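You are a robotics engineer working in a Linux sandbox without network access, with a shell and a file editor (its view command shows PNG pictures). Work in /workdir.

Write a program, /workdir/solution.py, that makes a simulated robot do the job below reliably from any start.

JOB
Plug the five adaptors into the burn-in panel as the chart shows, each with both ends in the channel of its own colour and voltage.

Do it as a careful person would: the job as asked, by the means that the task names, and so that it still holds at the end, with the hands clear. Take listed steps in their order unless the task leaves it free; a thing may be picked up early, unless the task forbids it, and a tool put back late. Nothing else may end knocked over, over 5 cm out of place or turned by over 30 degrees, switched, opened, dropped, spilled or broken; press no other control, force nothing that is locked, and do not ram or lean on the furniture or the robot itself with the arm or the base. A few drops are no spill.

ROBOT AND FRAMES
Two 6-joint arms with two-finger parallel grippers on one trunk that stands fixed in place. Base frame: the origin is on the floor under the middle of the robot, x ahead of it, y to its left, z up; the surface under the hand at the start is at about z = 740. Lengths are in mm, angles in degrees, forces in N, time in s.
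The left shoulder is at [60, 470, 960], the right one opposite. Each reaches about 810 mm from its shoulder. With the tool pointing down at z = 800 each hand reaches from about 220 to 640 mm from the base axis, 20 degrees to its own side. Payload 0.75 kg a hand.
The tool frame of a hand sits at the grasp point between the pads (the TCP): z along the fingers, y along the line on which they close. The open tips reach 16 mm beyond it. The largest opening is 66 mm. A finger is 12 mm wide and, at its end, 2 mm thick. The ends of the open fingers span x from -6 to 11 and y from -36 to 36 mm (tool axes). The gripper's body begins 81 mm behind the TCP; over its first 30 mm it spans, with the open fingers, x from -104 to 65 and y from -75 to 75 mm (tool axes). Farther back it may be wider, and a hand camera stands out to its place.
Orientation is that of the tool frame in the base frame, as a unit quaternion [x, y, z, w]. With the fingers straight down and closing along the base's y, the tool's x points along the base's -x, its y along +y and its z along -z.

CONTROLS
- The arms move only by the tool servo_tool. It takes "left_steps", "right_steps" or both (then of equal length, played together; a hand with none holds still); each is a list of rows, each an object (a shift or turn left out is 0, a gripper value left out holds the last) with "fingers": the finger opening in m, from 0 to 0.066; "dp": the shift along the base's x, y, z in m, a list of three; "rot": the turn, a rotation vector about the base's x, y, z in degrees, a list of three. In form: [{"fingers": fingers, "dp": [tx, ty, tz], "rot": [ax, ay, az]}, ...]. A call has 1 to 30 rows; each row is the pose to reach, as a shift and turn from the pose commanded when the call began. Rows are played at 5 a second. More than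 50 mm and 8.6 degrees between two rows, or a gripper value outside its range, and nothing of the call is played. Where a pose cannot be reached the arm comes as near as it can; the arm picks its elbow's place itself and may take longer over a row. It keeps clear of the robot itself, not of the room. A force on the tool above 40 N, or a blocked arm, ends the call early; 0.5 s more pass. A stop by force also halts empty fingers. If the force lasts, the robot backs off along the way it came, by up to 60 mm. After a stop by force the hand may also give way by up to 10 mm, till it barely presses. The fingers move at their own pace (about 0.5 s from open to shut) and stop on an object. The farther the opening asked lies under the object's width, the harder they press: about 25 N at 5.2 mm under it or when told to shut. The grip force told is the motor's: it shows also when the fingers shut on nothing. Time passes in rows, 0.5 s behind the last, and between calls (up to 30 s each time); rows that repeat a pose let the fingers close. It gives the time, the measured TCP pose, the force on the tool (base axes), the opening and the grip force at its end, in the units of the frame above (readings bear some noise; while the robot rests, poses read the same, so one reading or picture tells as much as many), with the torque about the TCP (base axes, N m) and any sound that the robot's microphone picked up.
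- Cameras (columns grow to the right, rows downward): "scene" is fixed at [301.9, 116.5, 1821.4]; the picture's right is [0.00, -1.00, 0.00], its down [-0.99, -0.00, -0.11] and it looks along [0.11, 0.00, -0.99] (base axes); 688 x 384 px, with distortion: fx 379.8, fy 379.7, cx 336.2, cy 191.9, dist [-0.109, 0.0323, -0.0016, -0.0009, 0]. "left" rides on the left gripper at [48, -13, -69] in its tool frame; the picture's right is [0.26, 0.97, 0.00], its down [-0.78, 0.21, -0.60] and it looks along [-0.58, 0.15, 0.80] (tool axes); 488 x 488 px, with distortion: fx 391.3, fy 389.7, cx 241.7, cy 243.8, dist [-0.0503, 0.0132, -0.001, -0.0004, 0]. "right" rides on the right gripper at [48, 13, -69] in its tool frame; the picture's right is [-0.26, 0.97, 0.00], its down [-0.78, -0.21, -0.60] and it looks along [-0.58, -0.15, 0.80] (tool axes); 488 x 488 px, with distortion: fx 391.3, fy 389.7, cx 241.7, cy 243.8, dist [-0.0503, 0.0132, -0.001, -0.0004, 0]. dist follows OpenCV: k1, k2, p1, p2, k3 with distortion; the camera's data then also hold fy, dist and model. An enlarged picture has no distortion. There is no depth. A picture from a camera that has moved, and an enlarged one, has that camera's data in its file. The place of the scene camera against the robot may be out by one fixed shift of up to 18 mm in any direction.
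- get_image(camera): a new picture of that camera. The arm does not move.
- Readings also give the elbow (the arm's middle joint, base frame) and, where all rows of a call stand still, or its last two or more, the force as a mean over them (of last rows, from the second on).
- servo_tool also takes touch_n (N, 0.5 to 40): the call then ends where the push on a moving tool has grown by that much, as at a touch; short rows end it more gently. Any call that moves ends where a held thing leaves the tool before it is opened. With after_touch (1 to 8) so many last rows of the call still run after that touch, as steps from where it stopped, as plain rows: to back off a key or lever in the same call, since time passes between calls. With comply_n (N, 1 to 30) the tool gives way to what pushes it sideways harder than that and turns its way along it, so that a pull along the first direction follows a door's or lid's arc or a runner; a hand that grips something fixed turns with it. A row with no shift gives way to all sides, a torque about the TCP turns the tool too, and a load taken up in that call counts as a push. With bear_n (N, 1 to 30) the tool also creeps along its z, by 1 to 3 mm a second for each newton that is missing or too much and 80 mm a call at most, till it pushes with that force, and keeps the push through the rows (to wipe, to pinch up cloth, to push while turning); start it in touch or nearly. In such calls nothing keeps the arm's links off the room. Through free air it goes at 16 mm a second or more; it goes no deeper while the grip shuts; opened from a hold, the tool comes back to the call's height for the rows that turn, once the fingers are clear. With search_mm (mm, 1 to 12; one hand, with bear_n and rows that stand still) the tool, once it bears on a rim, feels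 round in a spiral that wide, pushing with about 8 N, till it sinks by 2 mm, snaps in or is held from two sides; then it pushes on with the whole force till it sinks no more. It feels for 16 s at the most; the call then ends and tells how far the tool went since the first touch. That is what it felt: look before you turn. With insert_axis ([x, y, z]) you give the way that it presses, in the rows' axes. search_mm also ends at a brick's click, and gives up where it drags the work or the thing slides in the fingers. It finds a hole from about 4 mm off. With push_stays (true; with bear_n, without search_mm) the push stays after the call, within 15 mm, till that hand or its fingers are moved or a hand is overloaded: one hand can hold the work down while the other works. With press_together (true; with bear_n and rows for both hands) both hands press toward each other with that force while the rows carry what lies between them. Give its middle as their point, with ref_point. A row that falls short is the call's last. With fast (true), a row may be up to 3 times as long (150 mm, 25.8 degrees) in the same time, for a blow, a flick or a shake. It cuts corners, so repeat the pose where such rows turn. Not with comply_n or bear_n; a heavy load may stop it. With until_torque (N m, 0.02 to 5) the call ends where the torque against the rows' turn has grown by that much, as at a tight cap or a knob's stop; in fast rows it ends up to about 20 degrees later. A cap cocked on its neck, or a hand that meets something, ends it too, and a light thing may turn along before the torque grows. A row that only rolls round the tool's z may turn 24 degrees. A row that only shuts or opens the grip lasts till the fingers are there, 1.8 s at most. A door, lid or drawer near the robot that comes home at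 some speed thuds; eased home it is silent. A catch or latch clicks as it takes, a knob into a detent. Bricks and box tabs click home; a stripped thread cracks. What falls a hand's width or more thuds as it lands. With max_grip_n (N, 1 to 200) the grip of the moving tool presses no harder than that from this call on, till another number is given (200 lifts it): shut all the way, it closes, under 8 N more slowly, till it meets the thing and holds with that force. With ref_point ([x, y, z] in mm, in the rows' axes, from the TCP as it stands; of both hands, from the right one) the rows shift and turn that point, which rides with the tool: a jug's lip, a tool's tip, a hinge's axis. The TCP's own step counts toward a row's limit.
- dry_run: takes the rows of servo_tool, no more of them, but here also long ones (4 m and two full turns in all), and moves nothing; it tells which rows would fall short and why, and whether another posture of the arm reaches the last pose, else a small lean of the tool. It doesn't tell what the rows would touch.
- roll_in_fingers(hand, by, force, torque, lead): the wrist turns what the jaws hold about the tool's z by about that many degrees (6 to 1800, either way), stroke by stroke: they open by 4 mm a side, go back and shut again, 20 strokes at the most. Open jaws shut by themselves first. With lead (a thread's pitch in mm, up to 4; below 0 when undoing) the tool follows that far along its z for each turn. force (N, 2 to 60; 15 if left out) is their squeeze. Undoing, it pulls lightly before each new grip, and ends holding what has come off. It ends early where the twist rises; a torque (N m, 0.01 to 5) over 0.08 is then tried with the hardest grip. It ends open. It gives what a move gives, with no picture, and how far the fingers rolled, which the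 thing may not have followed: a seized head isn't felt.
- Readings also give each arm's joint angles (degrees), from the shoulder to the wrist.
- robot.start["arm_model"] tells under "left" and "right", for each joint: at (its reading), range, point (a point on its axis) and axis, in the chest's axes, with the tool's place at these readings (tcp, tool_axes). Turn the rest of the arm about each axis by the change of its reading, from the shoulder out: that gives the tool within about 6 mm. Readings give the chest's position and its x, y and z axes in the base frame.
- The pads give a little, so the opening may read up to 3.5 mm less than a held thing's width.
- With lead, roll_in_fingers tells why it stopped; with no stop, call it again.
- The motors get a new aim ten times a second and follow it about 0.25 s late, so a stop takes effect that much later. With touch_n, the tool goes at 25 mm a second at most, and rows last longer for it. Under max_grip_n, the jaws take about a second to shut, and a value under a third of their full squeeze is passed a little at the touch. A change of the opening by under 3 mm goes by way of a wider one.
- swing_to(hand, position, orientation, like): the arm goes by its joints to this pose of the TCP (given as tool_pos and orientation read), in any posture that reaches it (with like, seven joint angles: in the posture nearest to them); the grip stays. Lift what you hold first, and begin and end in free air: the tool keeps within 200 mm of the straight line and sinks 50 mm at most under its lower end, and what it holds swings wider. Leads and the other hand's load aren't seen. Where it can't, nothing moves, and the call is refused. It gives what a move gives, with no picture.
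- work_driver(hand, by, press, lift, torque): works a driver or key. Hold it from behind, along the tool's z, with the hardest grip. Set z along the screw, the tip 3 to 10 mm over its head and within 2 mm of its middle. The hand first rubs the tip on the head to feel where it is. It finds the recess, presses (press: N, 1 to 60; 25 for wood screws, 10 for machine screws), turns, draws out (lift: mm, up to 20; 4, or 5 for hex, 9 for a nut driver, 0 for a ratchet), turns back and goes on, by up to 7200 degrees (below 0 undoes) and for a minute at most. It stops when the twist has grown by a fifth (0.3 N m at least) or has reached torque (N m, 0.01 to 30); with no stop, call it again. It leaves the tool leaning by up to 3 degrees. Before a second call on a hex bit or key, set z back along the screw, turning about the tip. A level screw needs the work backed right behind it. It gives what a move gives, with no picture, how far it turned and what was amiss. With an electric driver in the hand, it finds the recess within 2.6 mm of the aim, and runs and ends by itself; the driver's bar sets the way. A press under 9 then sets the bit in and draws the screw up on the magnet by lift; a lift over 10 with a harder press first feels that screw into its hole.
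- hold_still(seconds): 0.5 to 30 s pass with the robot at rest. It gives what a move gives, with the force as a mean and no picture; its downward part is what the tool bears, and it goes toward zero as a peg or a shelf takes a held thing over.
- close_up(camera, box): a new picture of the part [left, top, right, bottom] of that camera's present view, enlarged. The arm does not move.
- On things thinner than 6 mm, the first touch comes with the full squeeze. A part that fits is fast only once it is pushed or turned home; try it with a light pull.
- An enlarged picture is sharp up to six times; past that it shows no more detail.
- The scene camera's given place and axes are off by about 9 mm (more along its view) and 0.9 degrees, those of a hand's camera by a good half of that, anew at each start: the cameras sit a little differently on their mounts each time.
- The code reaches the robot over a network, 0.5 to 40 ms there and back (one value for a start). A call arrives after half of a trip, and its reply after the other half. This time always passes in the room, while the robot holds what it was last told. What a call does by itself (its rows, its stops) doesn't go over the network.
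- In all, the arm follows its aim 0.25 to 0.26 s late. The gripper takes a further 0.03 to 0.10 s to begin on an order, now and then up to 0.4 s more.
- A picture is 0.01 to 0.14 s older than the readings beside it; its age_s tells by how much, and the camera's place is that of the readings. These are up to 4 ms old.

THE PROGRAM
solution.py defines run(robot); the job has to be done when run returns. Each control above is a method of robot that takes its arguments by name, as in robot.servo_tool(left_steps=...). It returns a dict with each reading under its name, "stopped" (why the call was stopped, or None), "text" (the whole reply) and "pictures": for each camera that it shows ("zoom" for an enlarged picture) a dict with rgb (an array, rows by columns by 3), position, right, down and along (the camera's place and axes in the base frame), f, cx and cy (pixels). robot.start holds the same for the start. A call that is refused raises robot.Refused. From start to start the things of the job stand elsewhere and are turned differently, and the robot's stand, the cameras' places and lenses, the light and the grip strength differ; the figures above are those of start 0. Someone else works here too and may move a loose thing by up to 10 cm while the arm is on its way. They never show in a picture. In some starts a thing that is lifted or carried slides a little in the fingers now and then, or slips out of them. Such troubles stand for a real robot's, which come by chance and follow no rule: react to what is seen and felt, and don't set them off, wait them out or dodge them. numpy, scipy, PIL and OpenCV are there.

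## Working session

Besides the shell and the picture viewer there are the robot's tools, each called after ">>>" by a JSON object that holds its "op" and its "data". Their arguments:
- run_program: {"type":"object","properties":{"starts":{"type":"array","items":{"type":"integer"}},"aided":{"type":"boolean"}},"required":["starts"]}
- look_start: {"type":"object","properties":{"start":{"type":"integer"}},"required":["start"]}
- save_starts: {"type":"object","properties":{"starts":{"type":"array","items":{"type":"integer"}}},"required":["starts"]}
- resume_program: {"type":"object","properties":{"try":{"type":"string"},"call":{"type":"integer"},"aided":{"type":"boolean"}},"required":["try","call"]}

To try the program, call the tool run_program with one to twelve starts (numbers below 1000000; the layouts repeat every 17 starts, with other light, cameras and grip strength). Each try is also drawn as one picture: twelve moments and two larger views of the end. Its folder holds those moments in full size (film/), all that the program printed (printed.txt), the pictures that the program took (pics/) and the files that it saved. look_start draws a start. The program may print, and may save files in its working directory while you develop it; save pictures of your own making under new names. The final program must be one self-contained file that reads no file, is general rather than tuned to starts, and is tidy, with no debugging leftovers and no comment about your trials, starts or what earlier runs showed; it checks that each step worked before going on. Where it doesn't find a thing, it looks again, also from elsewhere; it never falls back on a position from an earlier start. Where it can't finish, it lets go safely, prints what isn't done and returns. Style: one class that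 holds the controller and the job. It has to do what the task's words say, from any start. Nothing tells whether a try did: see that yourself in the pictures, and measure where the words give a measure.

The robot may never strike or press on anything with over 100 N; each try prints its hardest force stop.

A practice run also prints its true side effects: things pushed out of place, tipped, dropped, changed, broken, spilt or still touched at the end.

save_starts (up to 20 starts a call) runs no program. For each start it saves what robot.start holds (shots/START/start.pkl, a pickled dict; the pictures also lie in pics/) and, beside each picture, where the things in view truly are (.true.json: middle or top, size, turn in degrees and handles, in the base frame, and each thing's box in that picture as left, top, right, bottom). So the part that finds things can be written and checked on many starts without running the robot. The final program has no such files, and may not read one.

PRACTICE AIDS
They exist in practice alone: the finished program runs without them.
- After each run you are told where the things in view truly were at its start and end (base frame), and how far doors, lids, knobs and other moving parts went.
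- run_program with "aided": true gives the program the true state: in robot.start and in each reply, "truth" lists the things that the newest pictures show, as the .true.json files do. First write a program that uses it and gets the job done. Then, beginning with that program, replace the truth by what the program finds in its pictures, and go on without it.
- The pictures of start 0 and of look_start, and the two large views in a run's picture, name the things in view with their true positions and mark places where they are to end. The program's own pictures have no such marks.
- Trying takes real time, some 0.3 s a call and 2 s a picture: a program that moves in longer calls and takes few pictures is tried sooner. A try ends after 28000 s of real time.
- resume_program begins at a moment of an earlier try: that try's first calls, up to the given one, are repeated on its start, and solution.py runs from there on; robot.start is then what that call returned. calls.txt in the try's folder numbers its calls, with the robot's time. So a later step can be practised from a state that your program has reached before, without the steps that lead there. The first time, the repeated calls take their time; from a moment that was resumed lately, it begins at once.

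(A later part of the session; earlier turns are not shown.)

>>> {"op": "run_program", "data": {"starts": [5]}}

```text
start 5: the program crashed; ended at 51 s after 44 calls; force stops 0; side effects: none; picture: runs/008_start5/film.png
truly, at the start (base frame, mm): adaptor lead middle [327.0, 214.0, 743.0]; mains adaptor middle [454.0, 261.0, 752.0], turned -82.0 degrees; barrel plug middle [465.0, 210.0, 746.0], turned -82.0 degrees; adaptor lead middle [348.0, 389.0, 743.0]; mains adaptor middle [469.0, 447.0, 752.0], turned -76.0 degrees; barrel plug middle [485.0, 397.0, 746.0], turned -76.0 degrees; adaptor lead middle [342.0, 30.0, 743.0]; mains adaptor middle [473.0, 62.0, 752.0], turned -88.0 degrees; barrel plug middle [479.0, 11.0, 746.0], turned -88.0 degrees; adaptor lead middle [353.0, -69.0, 743.0]; mains adaptor middle [486.0, -52.0, 752.0], turned -94.0 degrees; barrel plug middle [486.0, -104.0, 746.0], turned -94.0 degrees; adaptor lead middle [300.0, 133.0, 743.0]; mains adaptor middle [431.0, 164.0, 752.0], turned -88.0 degrees; barrel plug middle [436.0, 112.0, 746.0], turned -88.0 degrees
truly, at the end (base frame, mm): adaptor lead middle [327.0, 214.0, 743.0]; mains adaptor middle [454.0, 261.0, 752.0], turned -82.0 degrees; barrel plug middle [465.0, 210.0, 746.0], turned -82.0 degrees; adaptor lead middle [348.0, 389.0, 743.0]; mains adaptor middle [469.0, 447.0, 752.0], turned -76.0 degrees; barrel plug middle [485.0, 397.0, 746.0], turned -76.0 degrees; adaptor lead middle [364.0, 91.0, 744.0]; mains adaptor middle [510.0, 159.0, 752.0], turned -76.0 degrees; barrel plug middle [479.0, 11.0, 746.0], turned -94.0 degrees; adaptor lead middle [353.0, -69.0, 743.0]; mains adaptor middle [486.0, -52.0, 752.0], turned -94.0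 degrees; adaptor lead middle [300.0, 133.0, 743.0]; mains adaptor middle [431.0, 164.0, 752.0], turned -88.0 degrees; barrel plug middle [436.0, 112.0, 746.0], turned -88.0 degrees; bus bar middle [422.0, -375.0, 755.0], turned -90.0 degrees; earth bar middle [390.0, -375.0, 753.0], turned -90.0 degrees
78   0.71 -74.74 -67.46   2.62]
  settle left 2 [1.2 0.  0.5] [ 0.  -0.5 -0.3] None
  look left above 80 1.0 [-72.7 -64.5  42.2] d [ 1.8  3.  -1.4] [0.6 0.1 1. ] w 50.3 [-0.3, 1.2, 1.4]
  find black mains [  1.51   0.74   0.77 -74.92 -67.65   2.57]
  settle left 1 [ 0.2 -0.4  0.5] [-0.   0.1  0.1] None
  settle left 1 [-0.7  0.5 -0.4] [-0.1  0.1 -0. ] None
  look left around 72 0.99 [-77.6 -66.4   8.1] d [-0.9  0.8  0.5] [-0.2 -0.1 -0.4] w 50.3 [0.3, 0.0, 1.8]
  grip 30.9 33.1 [-23.46   1.32  -4.85]
  look left gripped 38 1.0 [-77.  -66.    7.7] d [0.4 0.4 0.5] [-0.1  0.2 -0.5] w 30.9 [1.2, -1.9, 4.8]
  look left carried 53 1.0 [-78.7  26.2  71.3] d [ 0.1 -0.9 -0.7] [-0.  -0.3  1.1] w 30.9 [3.5, -3.8, -3.3]
  settle left 8 [-0.5  1.6 -0.8] [0.4 0.1 0.3] None
  look left before 46 1.0 [-48.   31.4  48.3] d [-0.1 -0.2  0.1] [-0.2  0.  -0.3] w 30.9 [0.0, 0.0, -2.2]
  settle left 7 [ 1.1 -0.   0.3] [-0.1 -0.4  0.1] None
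  look left before 43 1.0 [-41.3  29.9  49. ] d [ 0.1 -0.1 -0.2] [-0.1  0.1  0.1] w 30.9 [2.3, -1.2, -2.0]
  look right side 247 0.58 [-112.  -143.3  110.2] d [0. 0. 0.] [-0.  0.  0.] w 66.1 [-0.4, 0.5, 1.3]
   search None [-12.4  -4.8   3.2] [ 0.4  1.6 -0.2] [-13.8, 3.0, 4.6] 30.9 ['the left tool went since the first touch: [2.0, 0.5, 1.0]']
  look left in 48 0.98 [-36.5  24.7  53.1] d [-0.6 -0.6  0.3] [-0.2  0.  -0.2] w 30.9 [-13.8, 3.0, 4.6]
  look right sidein 228 0.54 [-111.8 -144.1  108.1] d [0. 0. 0.] [-0.  0.  0.] w 66.1 [-1.2, -0.5, 0.8]
  look left after 147 1.0 [-42.   32.2 104.9] d [-0.5 -0.4 -1.1] [ 0.2 -0.3  0.2] w 47.6 [4.4, -3.9, -2.2]
  look right sideafter 376 0.88 [-111.9 -143.4  106.3] d [-0.1  0.8 -1.5] [ 0.9  0.1 -0.3] w 66.1 [-0.4, -0.9, 0.9]
TRIAL left black load (0, 0) True
  look left  131 0.99 [-69.9 -66.9 108.3] d [ 0.  -1.8  0.9] [-0.1  0.2 -0.6] w 65.9 [-5.7, 6.8, 0.2]
Traceback (most recent call last):
  File "solution.py", line 612, in run
    j.trial('left','black','load',(479,11),30)
    ~~~~~~~^^^^^^^^^^^^^^^^^^^^^^^^^^^^^^^^^^^
  File "solution.py", line 573, in trial
    P=self.find(self.look(hand),colour,kind)
  File "solution.py", line 562, in find
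    print('  find',colour,kind,np.round(max(out),2))
                                        ~~~^^^^^
ValueError: max() iterable argument is empty
```

```bash
cd /workdir; d=$(ls -d runs/*_start* | tail -1); cat $d/printed.txt; cat > dev/ls.py <<'E'
import sys,pickle,cv2,numpy as np,glob
d=sorted(glob.glob('/workdir/runs/'+sys.argv[1]+'*'))[-1]; size=int(sys.argv[2]); cols=int(sys.argv[3]); tags=sys.argv[4:]
L=pickle.load(open(d+'/log.pkl','rb')); ims=[]
for i,e in enumerate(L):
    if tags and e['tag'] not in tags and str(i) not in tags: continue
    im=cv2.resize(cv2.rotate(e['pic']['rgb'][:,:,::-1],cv2.ROTATE_180),(size,size),interpolation=cv2.INTER_AREA if size<488 else cv2.INTER_CUBIC)
    cv2.putText(im,f"{i} {e['hand'][0]} {e['tag']}",(3,14),0,.5,(255,0,255),1); ims.append(im)
while len(ims)%cols: ims.append(ims[0]*0)
cv2.imwrite('/workdir/v/a.png',np.vstack([np.hstack(ims[i:i+cols]) for i in range(0,len(ims),cols)]))
E
python3 dev/ls.py '' 380 5 gripped before sidez sideinz sideafterz
```

```text
cal left 232 1.0 [-3.31 -0.21  1.75 -0.1  -0.21 -0.05] 0.9067796610169492 [-541.6  -126.34 -741.03]
cal right 256 1.0 [-0.19  3.5  -3.85  0.21  0.5   0.42] 1.0 [-540.19 -131.65 -738.09]
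TRIAL left black mains (0, 0) True
  look left  165 1.0 [-90.8 -59.8  97.1] d [ 1.   2.  -0.4] [0.5 0.2 1.2] w 66.0 [-4.9, 6.2, 0.4]
  find black mains [  1.5    0.78   0.71 -74.74 -67.46   2.62]
  settle left 2 [1.2 0.  0.5] [ 0.  -0.5 -0.3] None
  look left above 80 1.0 [-72.7 -64.5  42.2] d [ 1.8  3.  -1.4] [0.6 0.1 1. ] w 50.3 [-0.3, 1.2, 1.4]
  find black mains [  1.51   0.74   0.77 -74.92 -67.65   2.57]
  settle left 1 [ 0.2 -0.4  0.5] [-0.   0.1  0.1] None
  settle left 1 [-0.7  0.5 -0.4] [-0.1  0.1 -0. ] None
  look left around 72 0.99 [-77.6 -66.4   8.1] d [-0.9  0.8  0.5] [-0.2 -0.1 -0.4] w 50.3 [0.3, 0.0, 1.8]
  grip 30.9 33.1 [-23.46   1.32  -4.85]
  look left gripped 38 1.0 [-77.  -66.    7.7] d [0.4 0.4 0.5] [-0.1  0.2 -0.5] w 30.9 [1.2, -1.9, 4.8]
  look left carried 53 1.0 [-78.7  26.2  71.3] d [ 0.1 -0.9 -0.7] [-0.  -0.3  1.1] w 30.9 [3.5, -3.8, -3.3]
  settle left 8 [-0.5  1.6 -0.8] [0.4 0.1 0.3] None
  look left before 46 1.0 [-48.   31.4  48.3] d [-0.1 -0.2  0.1] [-0.2  0.  -0.3] w 30.9 [0.0, 0.0, -2.2]
  settle left 7 [ 1.1 -0.   0.3] [-0.1 -0.4  0.1] None
  look left before 43 1.0 [-41.3  29.9  49. ] d [ 0.1 -0.1 -0.2] [-0.1  0.1  0.1] w 30.9 [2.3, -1.2, -2.0]
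  look right side 247 0.58 [-112.  -143.3  110.2] d [0. 0. 0.] [-0.  0.  0.] w 66.1 [-0.4, 0.5, 1.3]
   search None [-12.4  -4.8   3.2] [ 0.4  1.6 -0.2] [-13.8, 3.0, 4.6] 30.9 ['the left tool went since the first touch: [2.0, 0.5, 1.0]']
  look left in 48 0.98 [-36.5  24.7  53.1] d [-0.6 -0.6  0.3] [-0.2  0.  -0.2] w 30.9 [-13.8, 3.0, 4.6]
  look right sidein 228 0.54 [-111.8 -144.1  108.1] d [0. 0. 0.] [-0.  0.  0.] w 66.1 [-1.2, -0.5, 0.8]
  look left after 147 1.0 [-42.   32.2 104.9] d [-0.5 -0.4 -1.1] [ 0.2 -0.3  0.2] w 47.6 [4.4, -3.9, -2.2]
  look right sideafter 376 0.88 [-111.9 -143.4  106.3] d [-0.1  0.8 -1.5] [ 0.9  0.1 -0.3] w 66.1 [-0.4, -0.9, 0.9]
TRIAL left black load (0, 0) True
  look left  131 0.99 [-69.9 -66.9 108.3] d [ 0.  -1.8  0.9] [-0.1  0.2 -0.6] w 65.9 [-5.7, 6.8, 0.2]
Traceback (most recent call last):
  File "solution.py", line 612, in run
    j.trial('left','black','load',(479,11),30)
    ~~~~~~~^^^^^^^^^^^^^^^^^^^^^^^^^^^^^^^^^^^
  File "solution.py", line 573, in trial
    P=self.find(self.look(hand),colour,kind)
  File "solution.py", line 562, in find
    print('  find',colour,kind,np.round(max(out),2))
                                        ~~~^^^^^
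ValueError: max() iterable argument is empty
```

View /workdir/v/a.png

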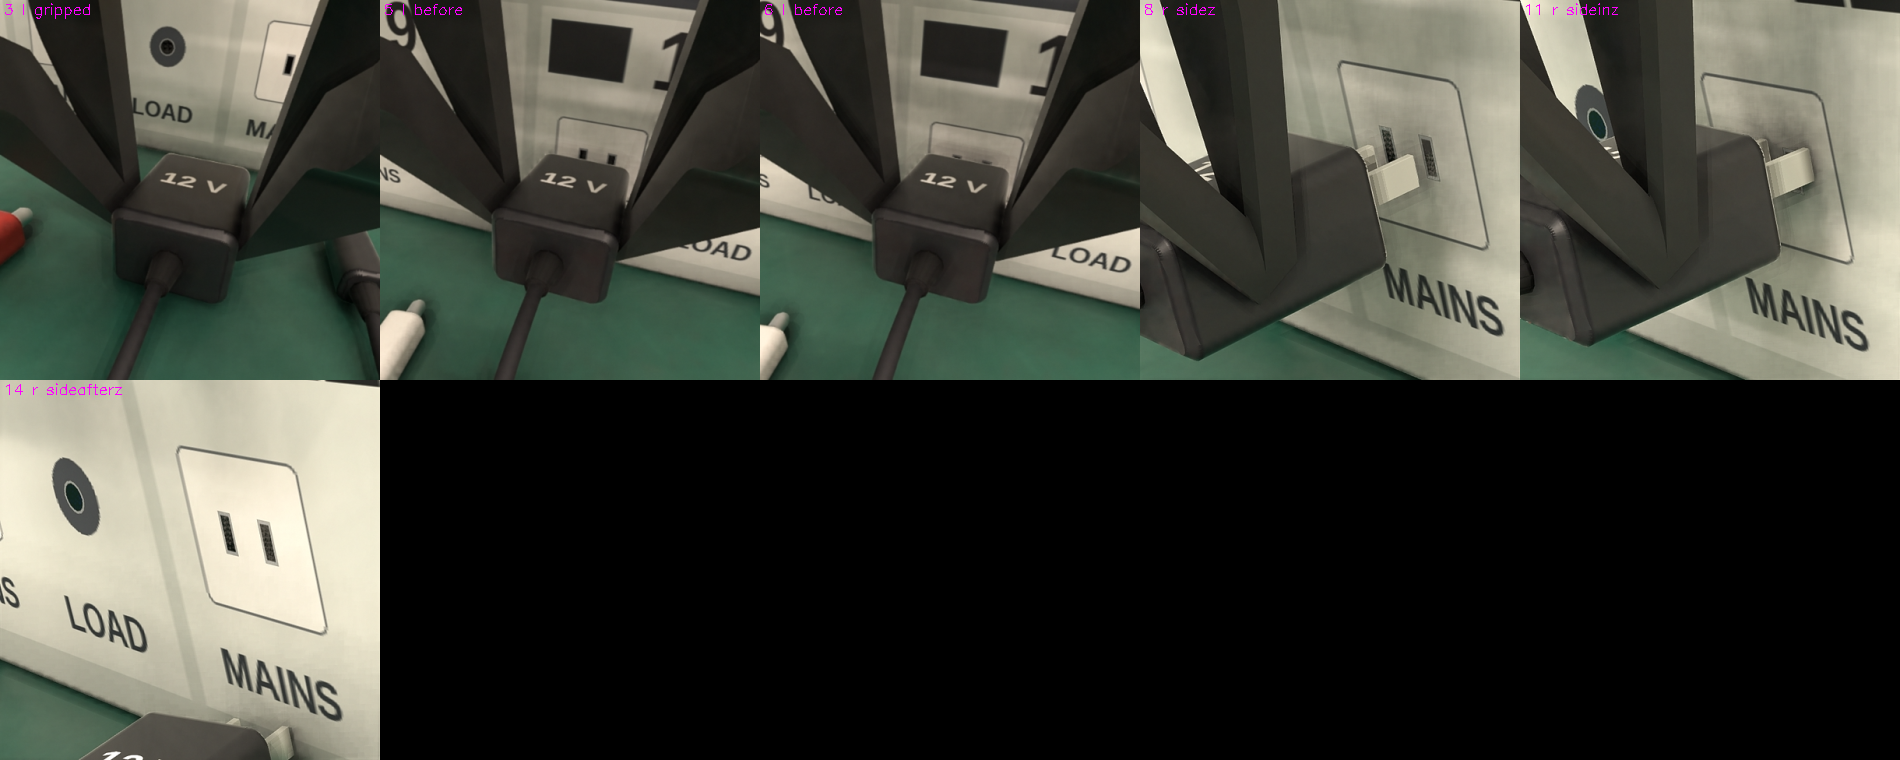

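```bash
cd /workdir; ls; ls dev runs; cat dev/core.py
```

```text
dev
mont.py
pics
runs
shots
solution.py
start0
v
dev:
an1.py
an2.py
ba.py
ba2.py
base.py
bias.py
col.py
core.py
ctl.py
det.pkl
det.py
dims.py
exp1.py
fing.py
fing0.py
fits.pkl
fits2.pkl
kin.py
ls.py
reach.py
rect0.py
sheet.py
starts.pkl
vis.py

runs:
002_start1
003_start0
004_start0
005_start3
006_start5
007_start5
008_start5
"""Plugs the five adaptors into the burn-in panel, each with both ends in its own channel.

All places are in the panel's frame (mm): the origin lies on the table under the middle of its
face, x points into it, y to the left, z up.  The hand cameras measure where they are from the
print on that face, and where the fingers and plugs are from their outlines.
"""
from collections import namedtuple
from types import SimpleNamespace

import cv2
import numpy as np
from numpy.linalg import inv, norm
from scipy.ndimage import gaussian_filter1d
from scipy.spatial.transform import Rotation

HANDS = ("left", "right")
COLOURS = ("white", "blue", "black", "yellow", "red")      # 5, 9, 12, 15 and 24 V, from the left
CHANNEL_PITCH, SOCKET_HEIGHT, PANEL_HEIGHT, PANEL_HALF_WIDTH = 124.0, 53.8, 133.0, 312.0

# A plug's frame lies in the middle of its body's front face, with x along the pins.
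Shape = namedtuple("Shape", "length half_width half_height chamfer pins socket grip_back grip_down")
SHAPES = {"mains": Shape(42.0, 16.0, 12.0, 1.5, 16.0, 30.0, 22.0, 4.0),
          "load": Shape(26.0, 6.25, 6.25, 0.3, 12.0, -30.0, 13.0, 2.5)}

# A hand's frame has the tool's axes and lies between the finger tips.
TIPS = np.array([2.3, 0.0, 17.5])
JOINTS = [0, 1, 3, 4, 5, 6]
STICK_BAND = np.radians([0.15, 0.65, 0.3, 0.25, 0.3, 0.25])
OPEN = 66.0


# ---------------------------------------------------------------- geometry

def frame(position=(0, 0, 0), rotation=np.eye(3)):
    pose = np.eye(4)
    pose[:3, :3], pose[:3, 3] = rotation, position
    return pose


def turn(degrees):
    return cv2.Rodrigues(np.radians(np.array(degrees, float)))[0]


def turn_of(rotation):
    return Rotation.from_matrix(rotation[:3, :3]).as_rotvec(degrees=True)


def twist(x):
    return frame(x[:3], turn(x[3:6]))


def carry(pose, points):
    return np.asarray(points, float) @ pose[:3, :3].T + pose[:3, 3]


def ramp(x, zero, one):
    return np.clip((x - zero) / (one - zero), 0, 1)


def attitude(yaw, tilt):
    """The tool pointing down, leant by tilt so that the fingers point ahead, and turned by yaw."""
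    return turn((0, 0, yaw)) @ turn((0, -tilt, 0)) @ np.diag([-1.0, 1.0, -1.0])


def socket_pose(colour, kind):
    return frame((0, (2 - COLOURS.index(colour)) * CHANNEL_PITCH + SHAPES[kind].socket, SOCKET_HEIGHT))


def lying(kind, x, y, yaw):
    """The frame of a plug that lies on the table with the middle of its body at x, y."""
    shape = SHAPES[kind]
    return frame((x, y, shape.half_height), turn((0, 0, yaw))) @ frame((shape.length / 2, 0, 0))


def box(xs, ys, zs):
    return np.array([[x, y, z] for x in xs for y in ys for z in zs], float)


def plug_solid(shape, radius=4.0):
    arc = np.radians(np.arange(0, 91, 18))
    rings = ((0, shape.chamfer), (-shape.chamfer, 0), (shape.chamfer - shape.length, 0), (-shape.length, shape.chamfer))
    return np.vstack([np.c_[0 * arc + x, sy * (shape.half_width - radius + (radius - inset) * np.cos(arc)),
                            sz * (shape.half_height - radius + (radius - inset) * np.sin(arc))]
                      for x, inset in rings for sy in (-1, 1) for sz in (-1, 1)])


def finger_solids(opening, length=35.0):
    return [np.array([[x, side * (opening / 2 + y), -d] for d in (0, length)
                      for y, flare in ((0.29 + 0.076 * d, 0.31), (2.07 + 0.38 * d, 0.22))
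                      for x in (-5.05 - 0.31 * d, 5.05 + flare * d)]) for side in (-1, 1)]


def panel_print():
    """Points on the edges of the print: place, direction (the dark side to its left), is a thin line."""
    rows = []

    def line(start, end, count, thin=False):
        start, way = np.array(start, float), np.subtract(end, start)
        rows.extend([*(start + way * (i + 0.5) / count), *(way / norm(way)), thin] for i in range(count))

    def rectangle(y0, y1, z0, z1, corner, across, upright, thin):
        line((y0 + corner, z0), (y1 - corner, z0), across, thin)
        line((y1, z0 + corner), (y1, z1 - corner), upright, thin)
        line((y1 - corner, z1), (y0 + corner, z1), across, thin)
        line((y0, z1 - corner), (y0, z0 + corner), upright, thin)

    for colour in COLOURS:
        _, y, z = socket_pose(colour, "mains")[:3, 3]
        rectangle(y - 19.15, y + 18.85, z - 16.9, z + 17.1, 3, 8, 8, True)
        rectangle(y - 5.0, y + 25.1, z + 34.1, z + 53.3, 1.5, 6, 4, colour == "white")
        for slot in (y - 6.35, y + 6.35):
            rectangle(slot - 1.6, slot + 1.6, z - 4, z + 4, 0.8, 1, 3, False)
        _, y, z = socket_pose(colour, "load")[:3, 3]
        rows.extend([y + 8.9 * np.cos(a), z + 0.3 + 8.9 * np.sin(a), -np.sin(a), np.cos(a), False]
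                    for a in np.arange(20) * np.pi / 10)
    line((-308, SOCKET_HEIGHT + 61.3), (308, SOCKET_HEIGHT + 61.3), 80)
    line((308, 1.3), (-308, 1.3), 60)
    rows = np.array(rows, float)
    return np.c_[0 * rows[:, 0], rows[:, :2]], np.c_[0 * rows[:, 0], rows[:, 2:4]], rows[:, 4] > 0


SOLIDS = {kind: plug_solid(shape) for kind, shape in SHAPES.items()}
PRINT_POINTS, PRINT_WAYS, PRINT_THIN = panel_print()
PANEL_SOLID = box((0, 120), (-PANEL_HALF_WIDTH - 4, PANEL_HALF_WIDTH + 4), (0, PANEL_HEIGHT))


def adjust(residuals, x, sigma, scale, rounds=4):
    """Robust least squares, with a prior of spread sigma round zero; gives x, residuals, covariance."""
    x, sigma = np.array(x, float), np.array(sigma, float)
    for _ in range(rounds):
        r = residuals(x)
        jacobian = np.array([(residuals(x + 0.01 * e) - r) * 100 for e in np.eye(len(x))]).T
        weight = 1 / (1 + (r / scale) ** 2) ** 2 / scale ** 2
        hessian = jacobian.T @ (jacobian * weight[:, None]) + np.diag(sigma ** -2.0)
        x = x - np.linalg.solve(hessian, jacobian.T @ (weight * r) + x / sigma ** 2)
    return x, residuals(x), inv(hessian)


# ---------------------------------------------------------------- pictures

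def make_view(picture):
    """A picture without distortion, with its lens and the camera's pose as the arm reads it."""
    lens = np.array([[picture["f"], 0, picture["cx"]], [0, picture.get("fy", picture["f"]), picture["cy"]], [0, 0, 1.0]])
    rgb = np.asarray(picture["rgb"])
    if picture.get("dist") is not None:
        maps = cv2.initUndistortRectifyMap(lens, np.array(picture["dist"], float), None, lens, rgb.shape[1::-1], cv2.CV_32FC1)
        rgb = cv2.remap(rgb, *maps, cv2.INTER_CUBIC, borderMode=cv2.BORDER_REPLICATE)
    axes = Rotation.from_matrix(np.array([picture["right"], picture["down"], picture["along"]]).T).as_matrix()
    return SimpleNamespace(rgb=rgb.astype(np.float32), dim=rgb.min(2).astype(np.float32), lens=lens,
                           read=frame(picture["position"], axes), hidden=np.zeros(rgb.shape[:2], np.uint8))


def pixels(view, to_camera, points):
    seen = carry(to_camera, points)
    return seen[..., :2] / np.maximum(seen[..., 2:], 5.0) * np.diag(view.lens)[:2] + view.lens[:2, 2]


def sample(image, uv):
    uv = uv.astype(np.float32)
    if uv.ndim == 2:
        return sample(image, uv[None])[0] if len(uv) else image[0, :0]
    return cv2.remap(image, uv[..., 0], uv[..., 1], cv2.INTER_LINEAR, borderMode=cv2.BORDER_REPLICATE)


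def within(view, uv, margin=3):
    return ((uv > margin) & (uv < np.array(view.dim.shape[::-1]) - 1 - margin)).all(-1)


def cover(view, solids, grow):
    """The mask of what convex solids, each given with its pose in the camera, hide."""
    mask = np.zeros(view.dim.shape, np.uint8)
    for to_camera, corners in solids:
        if (carry(to_camera, corners)[:, 2] > 5).any():
            cv2.fillConvexPoly(mask, cv2.convexHull(np.clip(pixels(view, to_camera, corners), -9999, 9999).astype(np.int32)), 1)
    return cv2.dilate(mask, np.ones((2 * grow + 1,) * 2, np.uint8))


def profiles(image, uv, normals, reach):
    steps = np.arange(-reach, reach + 0.1, 0.5)
    rays = uv[:, None] + steps[None, :, None] * normals[:, None]
    return steps, sum(sample(image, rays + k * (normals[:, ::-1] * [1, -1])[:, None]) for k in (-1, 0, 1)) / 3


def peaks(steps, score):
    at, rows = np.clip(score.argmax(1), 1, len(steps) - 2), np.arange(len(score))
    before, top, after = score[rows, at - 1], score[rows, at], score[rows, at + 1]
    shift = 0.25 * np.clip((before - after) / np.minimum(before - 2 * top + after, -1e-9), -1, 1)
    return steps[at] + shift, np.where((top >= before) & (top >= after), top, 0)


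def panel_grey(view, camera):
    """The colour of the bare face of the panel in this picture, or None where too little shows."""
    points = np.vstack([carry(socket_pose(colour, "mains"), box([0], (-25, -30, -35, -40, -75, -80, -85), (-38, -10, 0, 16, 22)))
                        for colour in COLOURS])
    uv = pixels(view, inv(camera), points)
    colours = sample(view.rgb, uv)[within(view, uv) & (sample(view.hidden, uv) == 0)]
    if len(colours) < 6:
        return None
    return np.median(colours[colours.sum(1) > 0.7 * np.percentile(colours.sum(1), 80)], 0)


def balance(view, grey):
    view.colour = (cv2.GaussianBlur(view.rgb, (0, 0), 0.7) / grey).astype(np.float32)
    total = view.colour.sum(2) + 0.03
    view.redness = (view.colour[..., 0] - view.colour[..., 1]) / total
    view.blueness = (view.colour[..., 2] - view.colour[..., 1]) / total
    view.light = total / 3


def likeness(view, colour):
    """How far each pixel has this colour, from 0 to 1."""
    a, b, light = view.redness, view.blueness, view.light
    if colour == "blue":
        return ramp(b, 0.04, 0.15) * ramp(a, 0.05, 0)
    if colour == "yellow":
        return ramp(b, -0.1, -0.2) * ramp(a, -0.06, 0.03)
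    if colour == "red":
        return ramp(a, 0.1, 0.25) * ramp(b, -0.2, -0.13)
    if colour == "table":
        return ramp(a, -0.05, -0.1) * ramp(b, 0.06, 0.01) * ramp(b, -0.2, -0.14)
    grey = ramp(a, -0.11, -0.04) * ramp(a, 0.12, 0.07) * ramp(b, -0.12, -0.07) * ramp(b, 0.13, 0.08)
    return grey * (ramp(light, 0.5, 0.7) if colour == "white" else ramp(light, 0.6, 0.42))


# ---------------------------------------------------------------- the panel in a picture

def print_edges(view, to_camera):
    """Which points of the print show, where, and the way from their dark to their light side."""
    uv = pixels(view, to_camera, PRINT_POINTS)
    shown = np.flatnonzero(within(view, uv) & (carry(to_camera, PRINT_POINTS)[:, 2] > 20) & (sample(view.hidden, uv) == 0))
    points, ways, uv = PRINT_POINTS[shown], PRINT_WAYS[shown], uv[shown]
    along = pixels(view, to_camera, points + 0.1 * ways) - uv
    normals = along[:, ::-1] * [1, -1] / (norm(along, axis=1)[:, None] + 1e-9)
    outward = pixels(view, to_camera, points + 0.1 * np.cross(ways, [1, 0, 0])) - uv
    return shown, uv, normals * np.sign((outward * normals).sum(1))[:, None]


def print_marks(view, to_camera, reach):
    shown, uv, normals = print_edges(view, to_camera)
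    if not len(shown):
        return PRINT_POINTS[:0], normals, uv, 0
    steps, light = profiles(view.dim, uv, normals, reach + 3)
    thin = PRINT_THIN[shown]
    score = np.where(thin[:, None], 40 * gaussian_filter1d(light, 2, order=2), 8 * gaussian_filter1d(light, 2, order=1))
    score *= np.exp(-0.3 * (steps / reach) ** 2) / (light.max(1, keepdims=True) + 10)
    offset, strength = peaks(steps[5:-5], score[:, 5:-5])
    found = strength > np.where(thin, 0.05, 0.12)
    return PRINT_POINTS[shown][found], normals[found], (uv + normals * offset[:, None])[found], len(shown)


def track_panel(view, camera, sigma, reaches, start=np.zeros(6), pivot=(0, 0, 100)):
    """Fits the camera's pose to the print.  Gives the pose, how many points agree, and their share."""
    def moved(x):
        return camera @ frame(pivot) @ twist(x) @ frame(np.negative(pivot))

    x = start
    for reach in reaches:
        points, normals, marks, shown = print_marks(view, inv(moved(x)), reach)
        if len(points) < 10:
            return SimpleNamespace(camera=camera, count=0, share=0.0)
        x, r, spread = adjust(lambda x: ((pixels(view, inv(moved(x)), points) - marks) * normals).sum(1),
                              x, sigma, max(0.6, reach / 4))
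    count = int((abs(r) < 1).sum())
    return SimpleNamespace(camera=moved(x), count=count, share=count / shown, spread=spread)


def match_panel(view, camera, shift, angle):
    """Like track_panel, for a pose that may be out by some shift (mm) and angle (degrees)."""
    sigma = [shift] * 3 + [angle] * 3
    best = track_panel(view, camera, sigma, (8, 6, 4, 3, 2))
    if best.share > 0.96:
        return best
    smooth = np.log(cv2.GaussianBlur(view.dim, (0, 0), 2.5) + 20)
    slope = np.dstack([cv2.Sobel(smooth, -1, 1, 0), cv2.Sobel(smooth, -1, 0, 1)]) * (view.hidden == 0)[..., None]
    span = min(60, 12 + 3 * shift + 8 * angle)
    shifts = box(*[np.arange(-span, span + 1, 2.5)] * 2, [0])[:, :2]
    for roll in (0, -1.2 * angle, 1.2 * angle):
        shown, uv, normals = print_edges(view, inv(camera @ twist([0, 0, 0, 0, 0, roll])))
        uv, normals = uv[~PRINT_THIN[shown]], normals[~PRINT_THIN[shown]]
        if len(uv) < 8:
            continue
        depth = np.median(carry(inv(camera), PRINT_POINTS[shown])[:, 2])
        score = np.clip((sample(slope, uv + shifts[:, None]) * normals).sum(2), -0.6, 0.6).sum(1)
        start = np.r_[-shifts[score.argmax()] * depth / view.lens[0, 0], 0, 0, 0, roll]
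        for reaches in ((8, 6, 4, 3, 2), (16, 12, 9, 6, 4, 3, 2)):
            fit = track_panel(view, camera, sigma, reaches, start)
            best = fit if fit.count > best.count else best
        if best.share > 0.96:
            break
    return best


def channel_template(step):
    y, z = np.meshgrid(np.arange(32, -86, -step), np.arange(74, -32, -step))
    shade = np.full(y.shape, 0.8, np.float32)
    shade[(abs(y) < 19) & (abs(z) < 17)] = 0.9
    shade[(abs(abs(y) - 6.35) < 1.6) & (abs(z) < 4)] = 0.1
    shade[(abs(y + 46) < 26) & (abs(z - 45) < 10)] = 0.6
    shade[(np.hypot(y + 60, z) < 8.9) | ((abs(y - 10) < 15) & (abs(z - 43.7) < 9.6)) | (z > 61.3)] = 0.2
    corners = np.array([[0, y[i, j], z[i, j]] for i, j in ((0, 0), (0, -1), (-1, -1), (-1, 0))])
    return cv2.GaussianBlur(shade, (0, 0), 1), corners


def swatches_agree(view, camera):
    """Whether the channels in view have the colours that the chart gives them."""
    grey = panel_grey(view, camera)
    if grey is None:
        return False
    balance(view, grey)
    verdicts = []
    for colour in COLOURS:
        uv = pixels(view, inv(camera) @ socket_pose(colour, "mains"), box([0], (0, 10, 20), (39, 44, 49)))
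        if within(view, uv).all() and not sample(view.hidden, uv).any():
            verdicts.append(np.median(sample(likeness(view, colour), uv)) > 0.5)
    return bool(verdicts) and all(verdicts)


def find_panel(view, step=1.5):
    """Finds the panel, upright somewhere ahead of the robot, with no earlier pose to go by."""
    template, corners = channel_template(step)
    rows, columns = template.shape
    y, z = np.meshgrid(np.arange(560, -560, -step), np.arange(140, -140, -step))
    matches = []
    for distance in range(470, 650, 25):
        for roll in (-4, 0, 4):
            plane = carry(frame((distance, 100, 805), turn((roll, 0, 0))), np.dstack([0 * y, y, z]))
            uv = pixels(view, inv(view.read), plane)
            score = cv2.matchTemplate(cv2.GaussianBlur(sample(view.dim, uv), (0, 0), 1), template, cv2.TM_CCOEFF_NORMED)
            whole = cv2.erode(within(view, uv, 0).astype(np.uint8), np.ones(template.shape), anchor=(0, 0))
            score *= whole[:score.shape[0], :score.shape[1]]
            i, j = np.unravel_index(score.argmax(), score.shape)
            matches.append((score[i, j], plane[i, j], uv[[i, i, i + rows - 1, i + rows - 1], [j, j + columns - 1, j + columns - 1, j]]))
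    best = None
    for _, place, uv in sorted(matches, key=lambda match: -match[0])[:3]:
        for colour in COLOURS:
            points = carry(socket_pose(colour, "mains"), corners)
            camera, middle = frame(points[0] - place) @ view.read, frame(points.mean(0))
            x, _, _ = adjust(lambda x: (pixels(view, inv(camera) @ middle @ twist(x) @ inv(middle), points) - uv).ravel(),
                             np.zeros(6), [30, 30, 30, 4, 4, 4], 4)
            fit = track_panel(view, middle @ inv(twist(x)) @ inv(middle) @ camera, [20, 20, 20, 4, 4, 4],
                              (8, 8, 6, 5, 4, 3, 2), pivot=(0, 0, 250))
            if fit.count > (best.count if best else 80) and swatches_agree(view, fit.camera):
                best = fit
    return best


# ---------------------------------------------------------------- solids in a picture

def outline(view, to_camera, corners, gap=5.0):
    """Points on a convex solid's outline, their outward normals, and the corners they lie between."""
    uv = pixels(view, to_camera, corners)
    first = cv2.convexHull(uv.astype(np.float32), returnPoints=False).ravel()
    second = np.roll(first, -1)
    sides = uv[second] - uv[first]
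    lengths = norm(sides, axis=1) + 1e-9
    normals = sides[:, ::-1] * [1, -1] / lengths[:, None]
    normals *= np.sign((normals * (uv[first] - uv[first].mean(0))).sum(1))[:, None]
    ends = np.r_[0, np.cumsum(lengths)]
    places = np.arange(gap / 2, min(ends[-1], 5000), gap)
    side = np.searchsorted(ends, places) - 1
    first, second, part = first[side], second[side], (places - ends[side]) / lengths[side]
    depth = np.maximum(carry(to_camera, corners)[:, 2], 5)
    part = (part * depth[first] / (part * depth[first] + (1 - part) * depth[second]))[:, None]
    return corners[first] * (1 - part) + corners[second] * part, normals[side], np.minimum(first, second)


def outline_marks(view, uv, normals, like, reach):
    """Where, along each normal, the solid's colour ends; and whether it does."""
    steps, share = profiles(like, uv, normals, reach + 4)
    slope = norm(gaussian_filter1d(profiles(view.colour, uv, normals, reach + 4)[1], 1.5, axis=1, order=1), axis=2)
    drop = np.clip(share[:, :-10] - share[:, 10:], 0, 1)
    score = np.sqrt(slope[:, 5:-5] / (slope.max(1, keepdims=True) + 1e-6) * drop) * (drop > 0.3)
    offset, strength = peaks(steps[5:-5], score * np.exp(-0.25 * (steps[5:-5] / reach) ** 2))
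    return uv + normals * offset[:, None], strength > 0.35


def fit_solids(view, placed, solids, like, sigma, reaches, hidden=None, corners_used=999):
    """Fits the parameters x of placed(x), the solids' pose in the camera, to their outlines."""
    x = np.zeros(len(sigma))
    for reach in reaches:
        points, normals, corner = map(np.concatenate, zip(*(outline(view, placed(x), solid) for solid in solids)))
        uv = pixels(view, placed(x), points)
        shown = within(view, uv, 5) & (corner < corners_used)
        if hidden is not None:
            shown &= sample(hidden, uv) == 0
        if shown.sum() < 6:
            return SimpleNamespace(x=x, count=0, share=0.0, shown=0.0)
        marks, found = outline_marks(view, uv[shown], normals[shown], like, reach)
        points, normals, marks = points[shown][found], normals[shown][found], marks[found]
        x, r, spread = adjust(lambda x: ((pixels(view, placed(x), points) - marks) * normals).sum(1), x, sigma, max(0.8, reach / 3))
    count = int((abs(r) < 1.3).sum())
    return SimpleNamespace(x=x, count=count, share=count / shown.sum(), shown=shown.mean(), spread=spread, marks=marks)


def table_pixels(view, xs, ys, z):
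    x, y = np.meshgrid(xs, ys, indexing="ij")
    points = np.dstack([x, y, 0 * x + z])
    uv = pixels(view, inv(view.camera), points)
    return uv, within(view, uv, 0) & (carry(inv(view.camera), points)[..., 2] > 20)


def plug_candidates(view, like, hidden, kind):
    """Places and turns at which the colour's patch has the plug's outline, best first."""
    shape, eye = SHAPES[kind], view.camera[:3, 3]
    height, free = shape.half_height, 1 - hidden.astype(np.float32)
    xs, ys = np.arange(-340, 0, 2.0), np.arange(-440, 440, 2.0)
    uv, shown = table_pixels(view, xs, ys, height)
    patch = sample(like * free, uv) * shown
    blobs = cv2.GaussianBlur(patch, (0, 0), shape.half_width / 3.5) - 0.7 * cv2.GaussianBlur(patch, (0, 0), shape.half_width)
    tops = np.argwhere((blobs == cv2.dilate(blobs, np.ones((int(shape.half_width) | 1,) * 2))) & (blobs > 0.2))
    radius, play = int(0.8 * shape.length + 1.2 * height), 12
    grid = np.arange(-radius - play, radius + play + 1.0)
    found = []
    for i, j in tops[np.argsort(-blobs[tuple(tops.T)])][:12]:
        middle = np.array([xs[i], ys[j]])
        uv, shown = table_pixels(view, middle[0] + grid, middle[1] + grid, height)
        local = (sample(like, uv) - 0.5) * sample(free, uv) * shown
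        best = (0,)
        for yaw in range(-90, 90, 10):
            corners = carry(lying(kind, *middle, yaw), SOLIDS[kind])
            shadow = (eye + (corners - eye) * (height - eye[2]) / (corners[:, 2:] - eye[2]))[:, :2] - middle + radius
            body = np.zeros((2 * radius + 1,) * 2, np.uint8)
            cv2.fillConvexPoly(body, cv2.convexHull(np.round(shadow[:, ::-1] * 8).astype(np.int32)), 1, shift=3)
            ring = cv2.dilate(body, np.ones((9, 9))) - body
            score = cv2.matchTemplate(local, (body / body.sum() - ring / max(ring.sum(), 1)).astype(np.float32), cv2.TM_CCORR)
            at = np.unravel_index(score.argmax(), score.shape)
            best = max(best, (score[at], *(middle + at - play), yaw))
        if best[0] > 0.5:
            found.append(best)
    return sorted(found, reverse=True)
```

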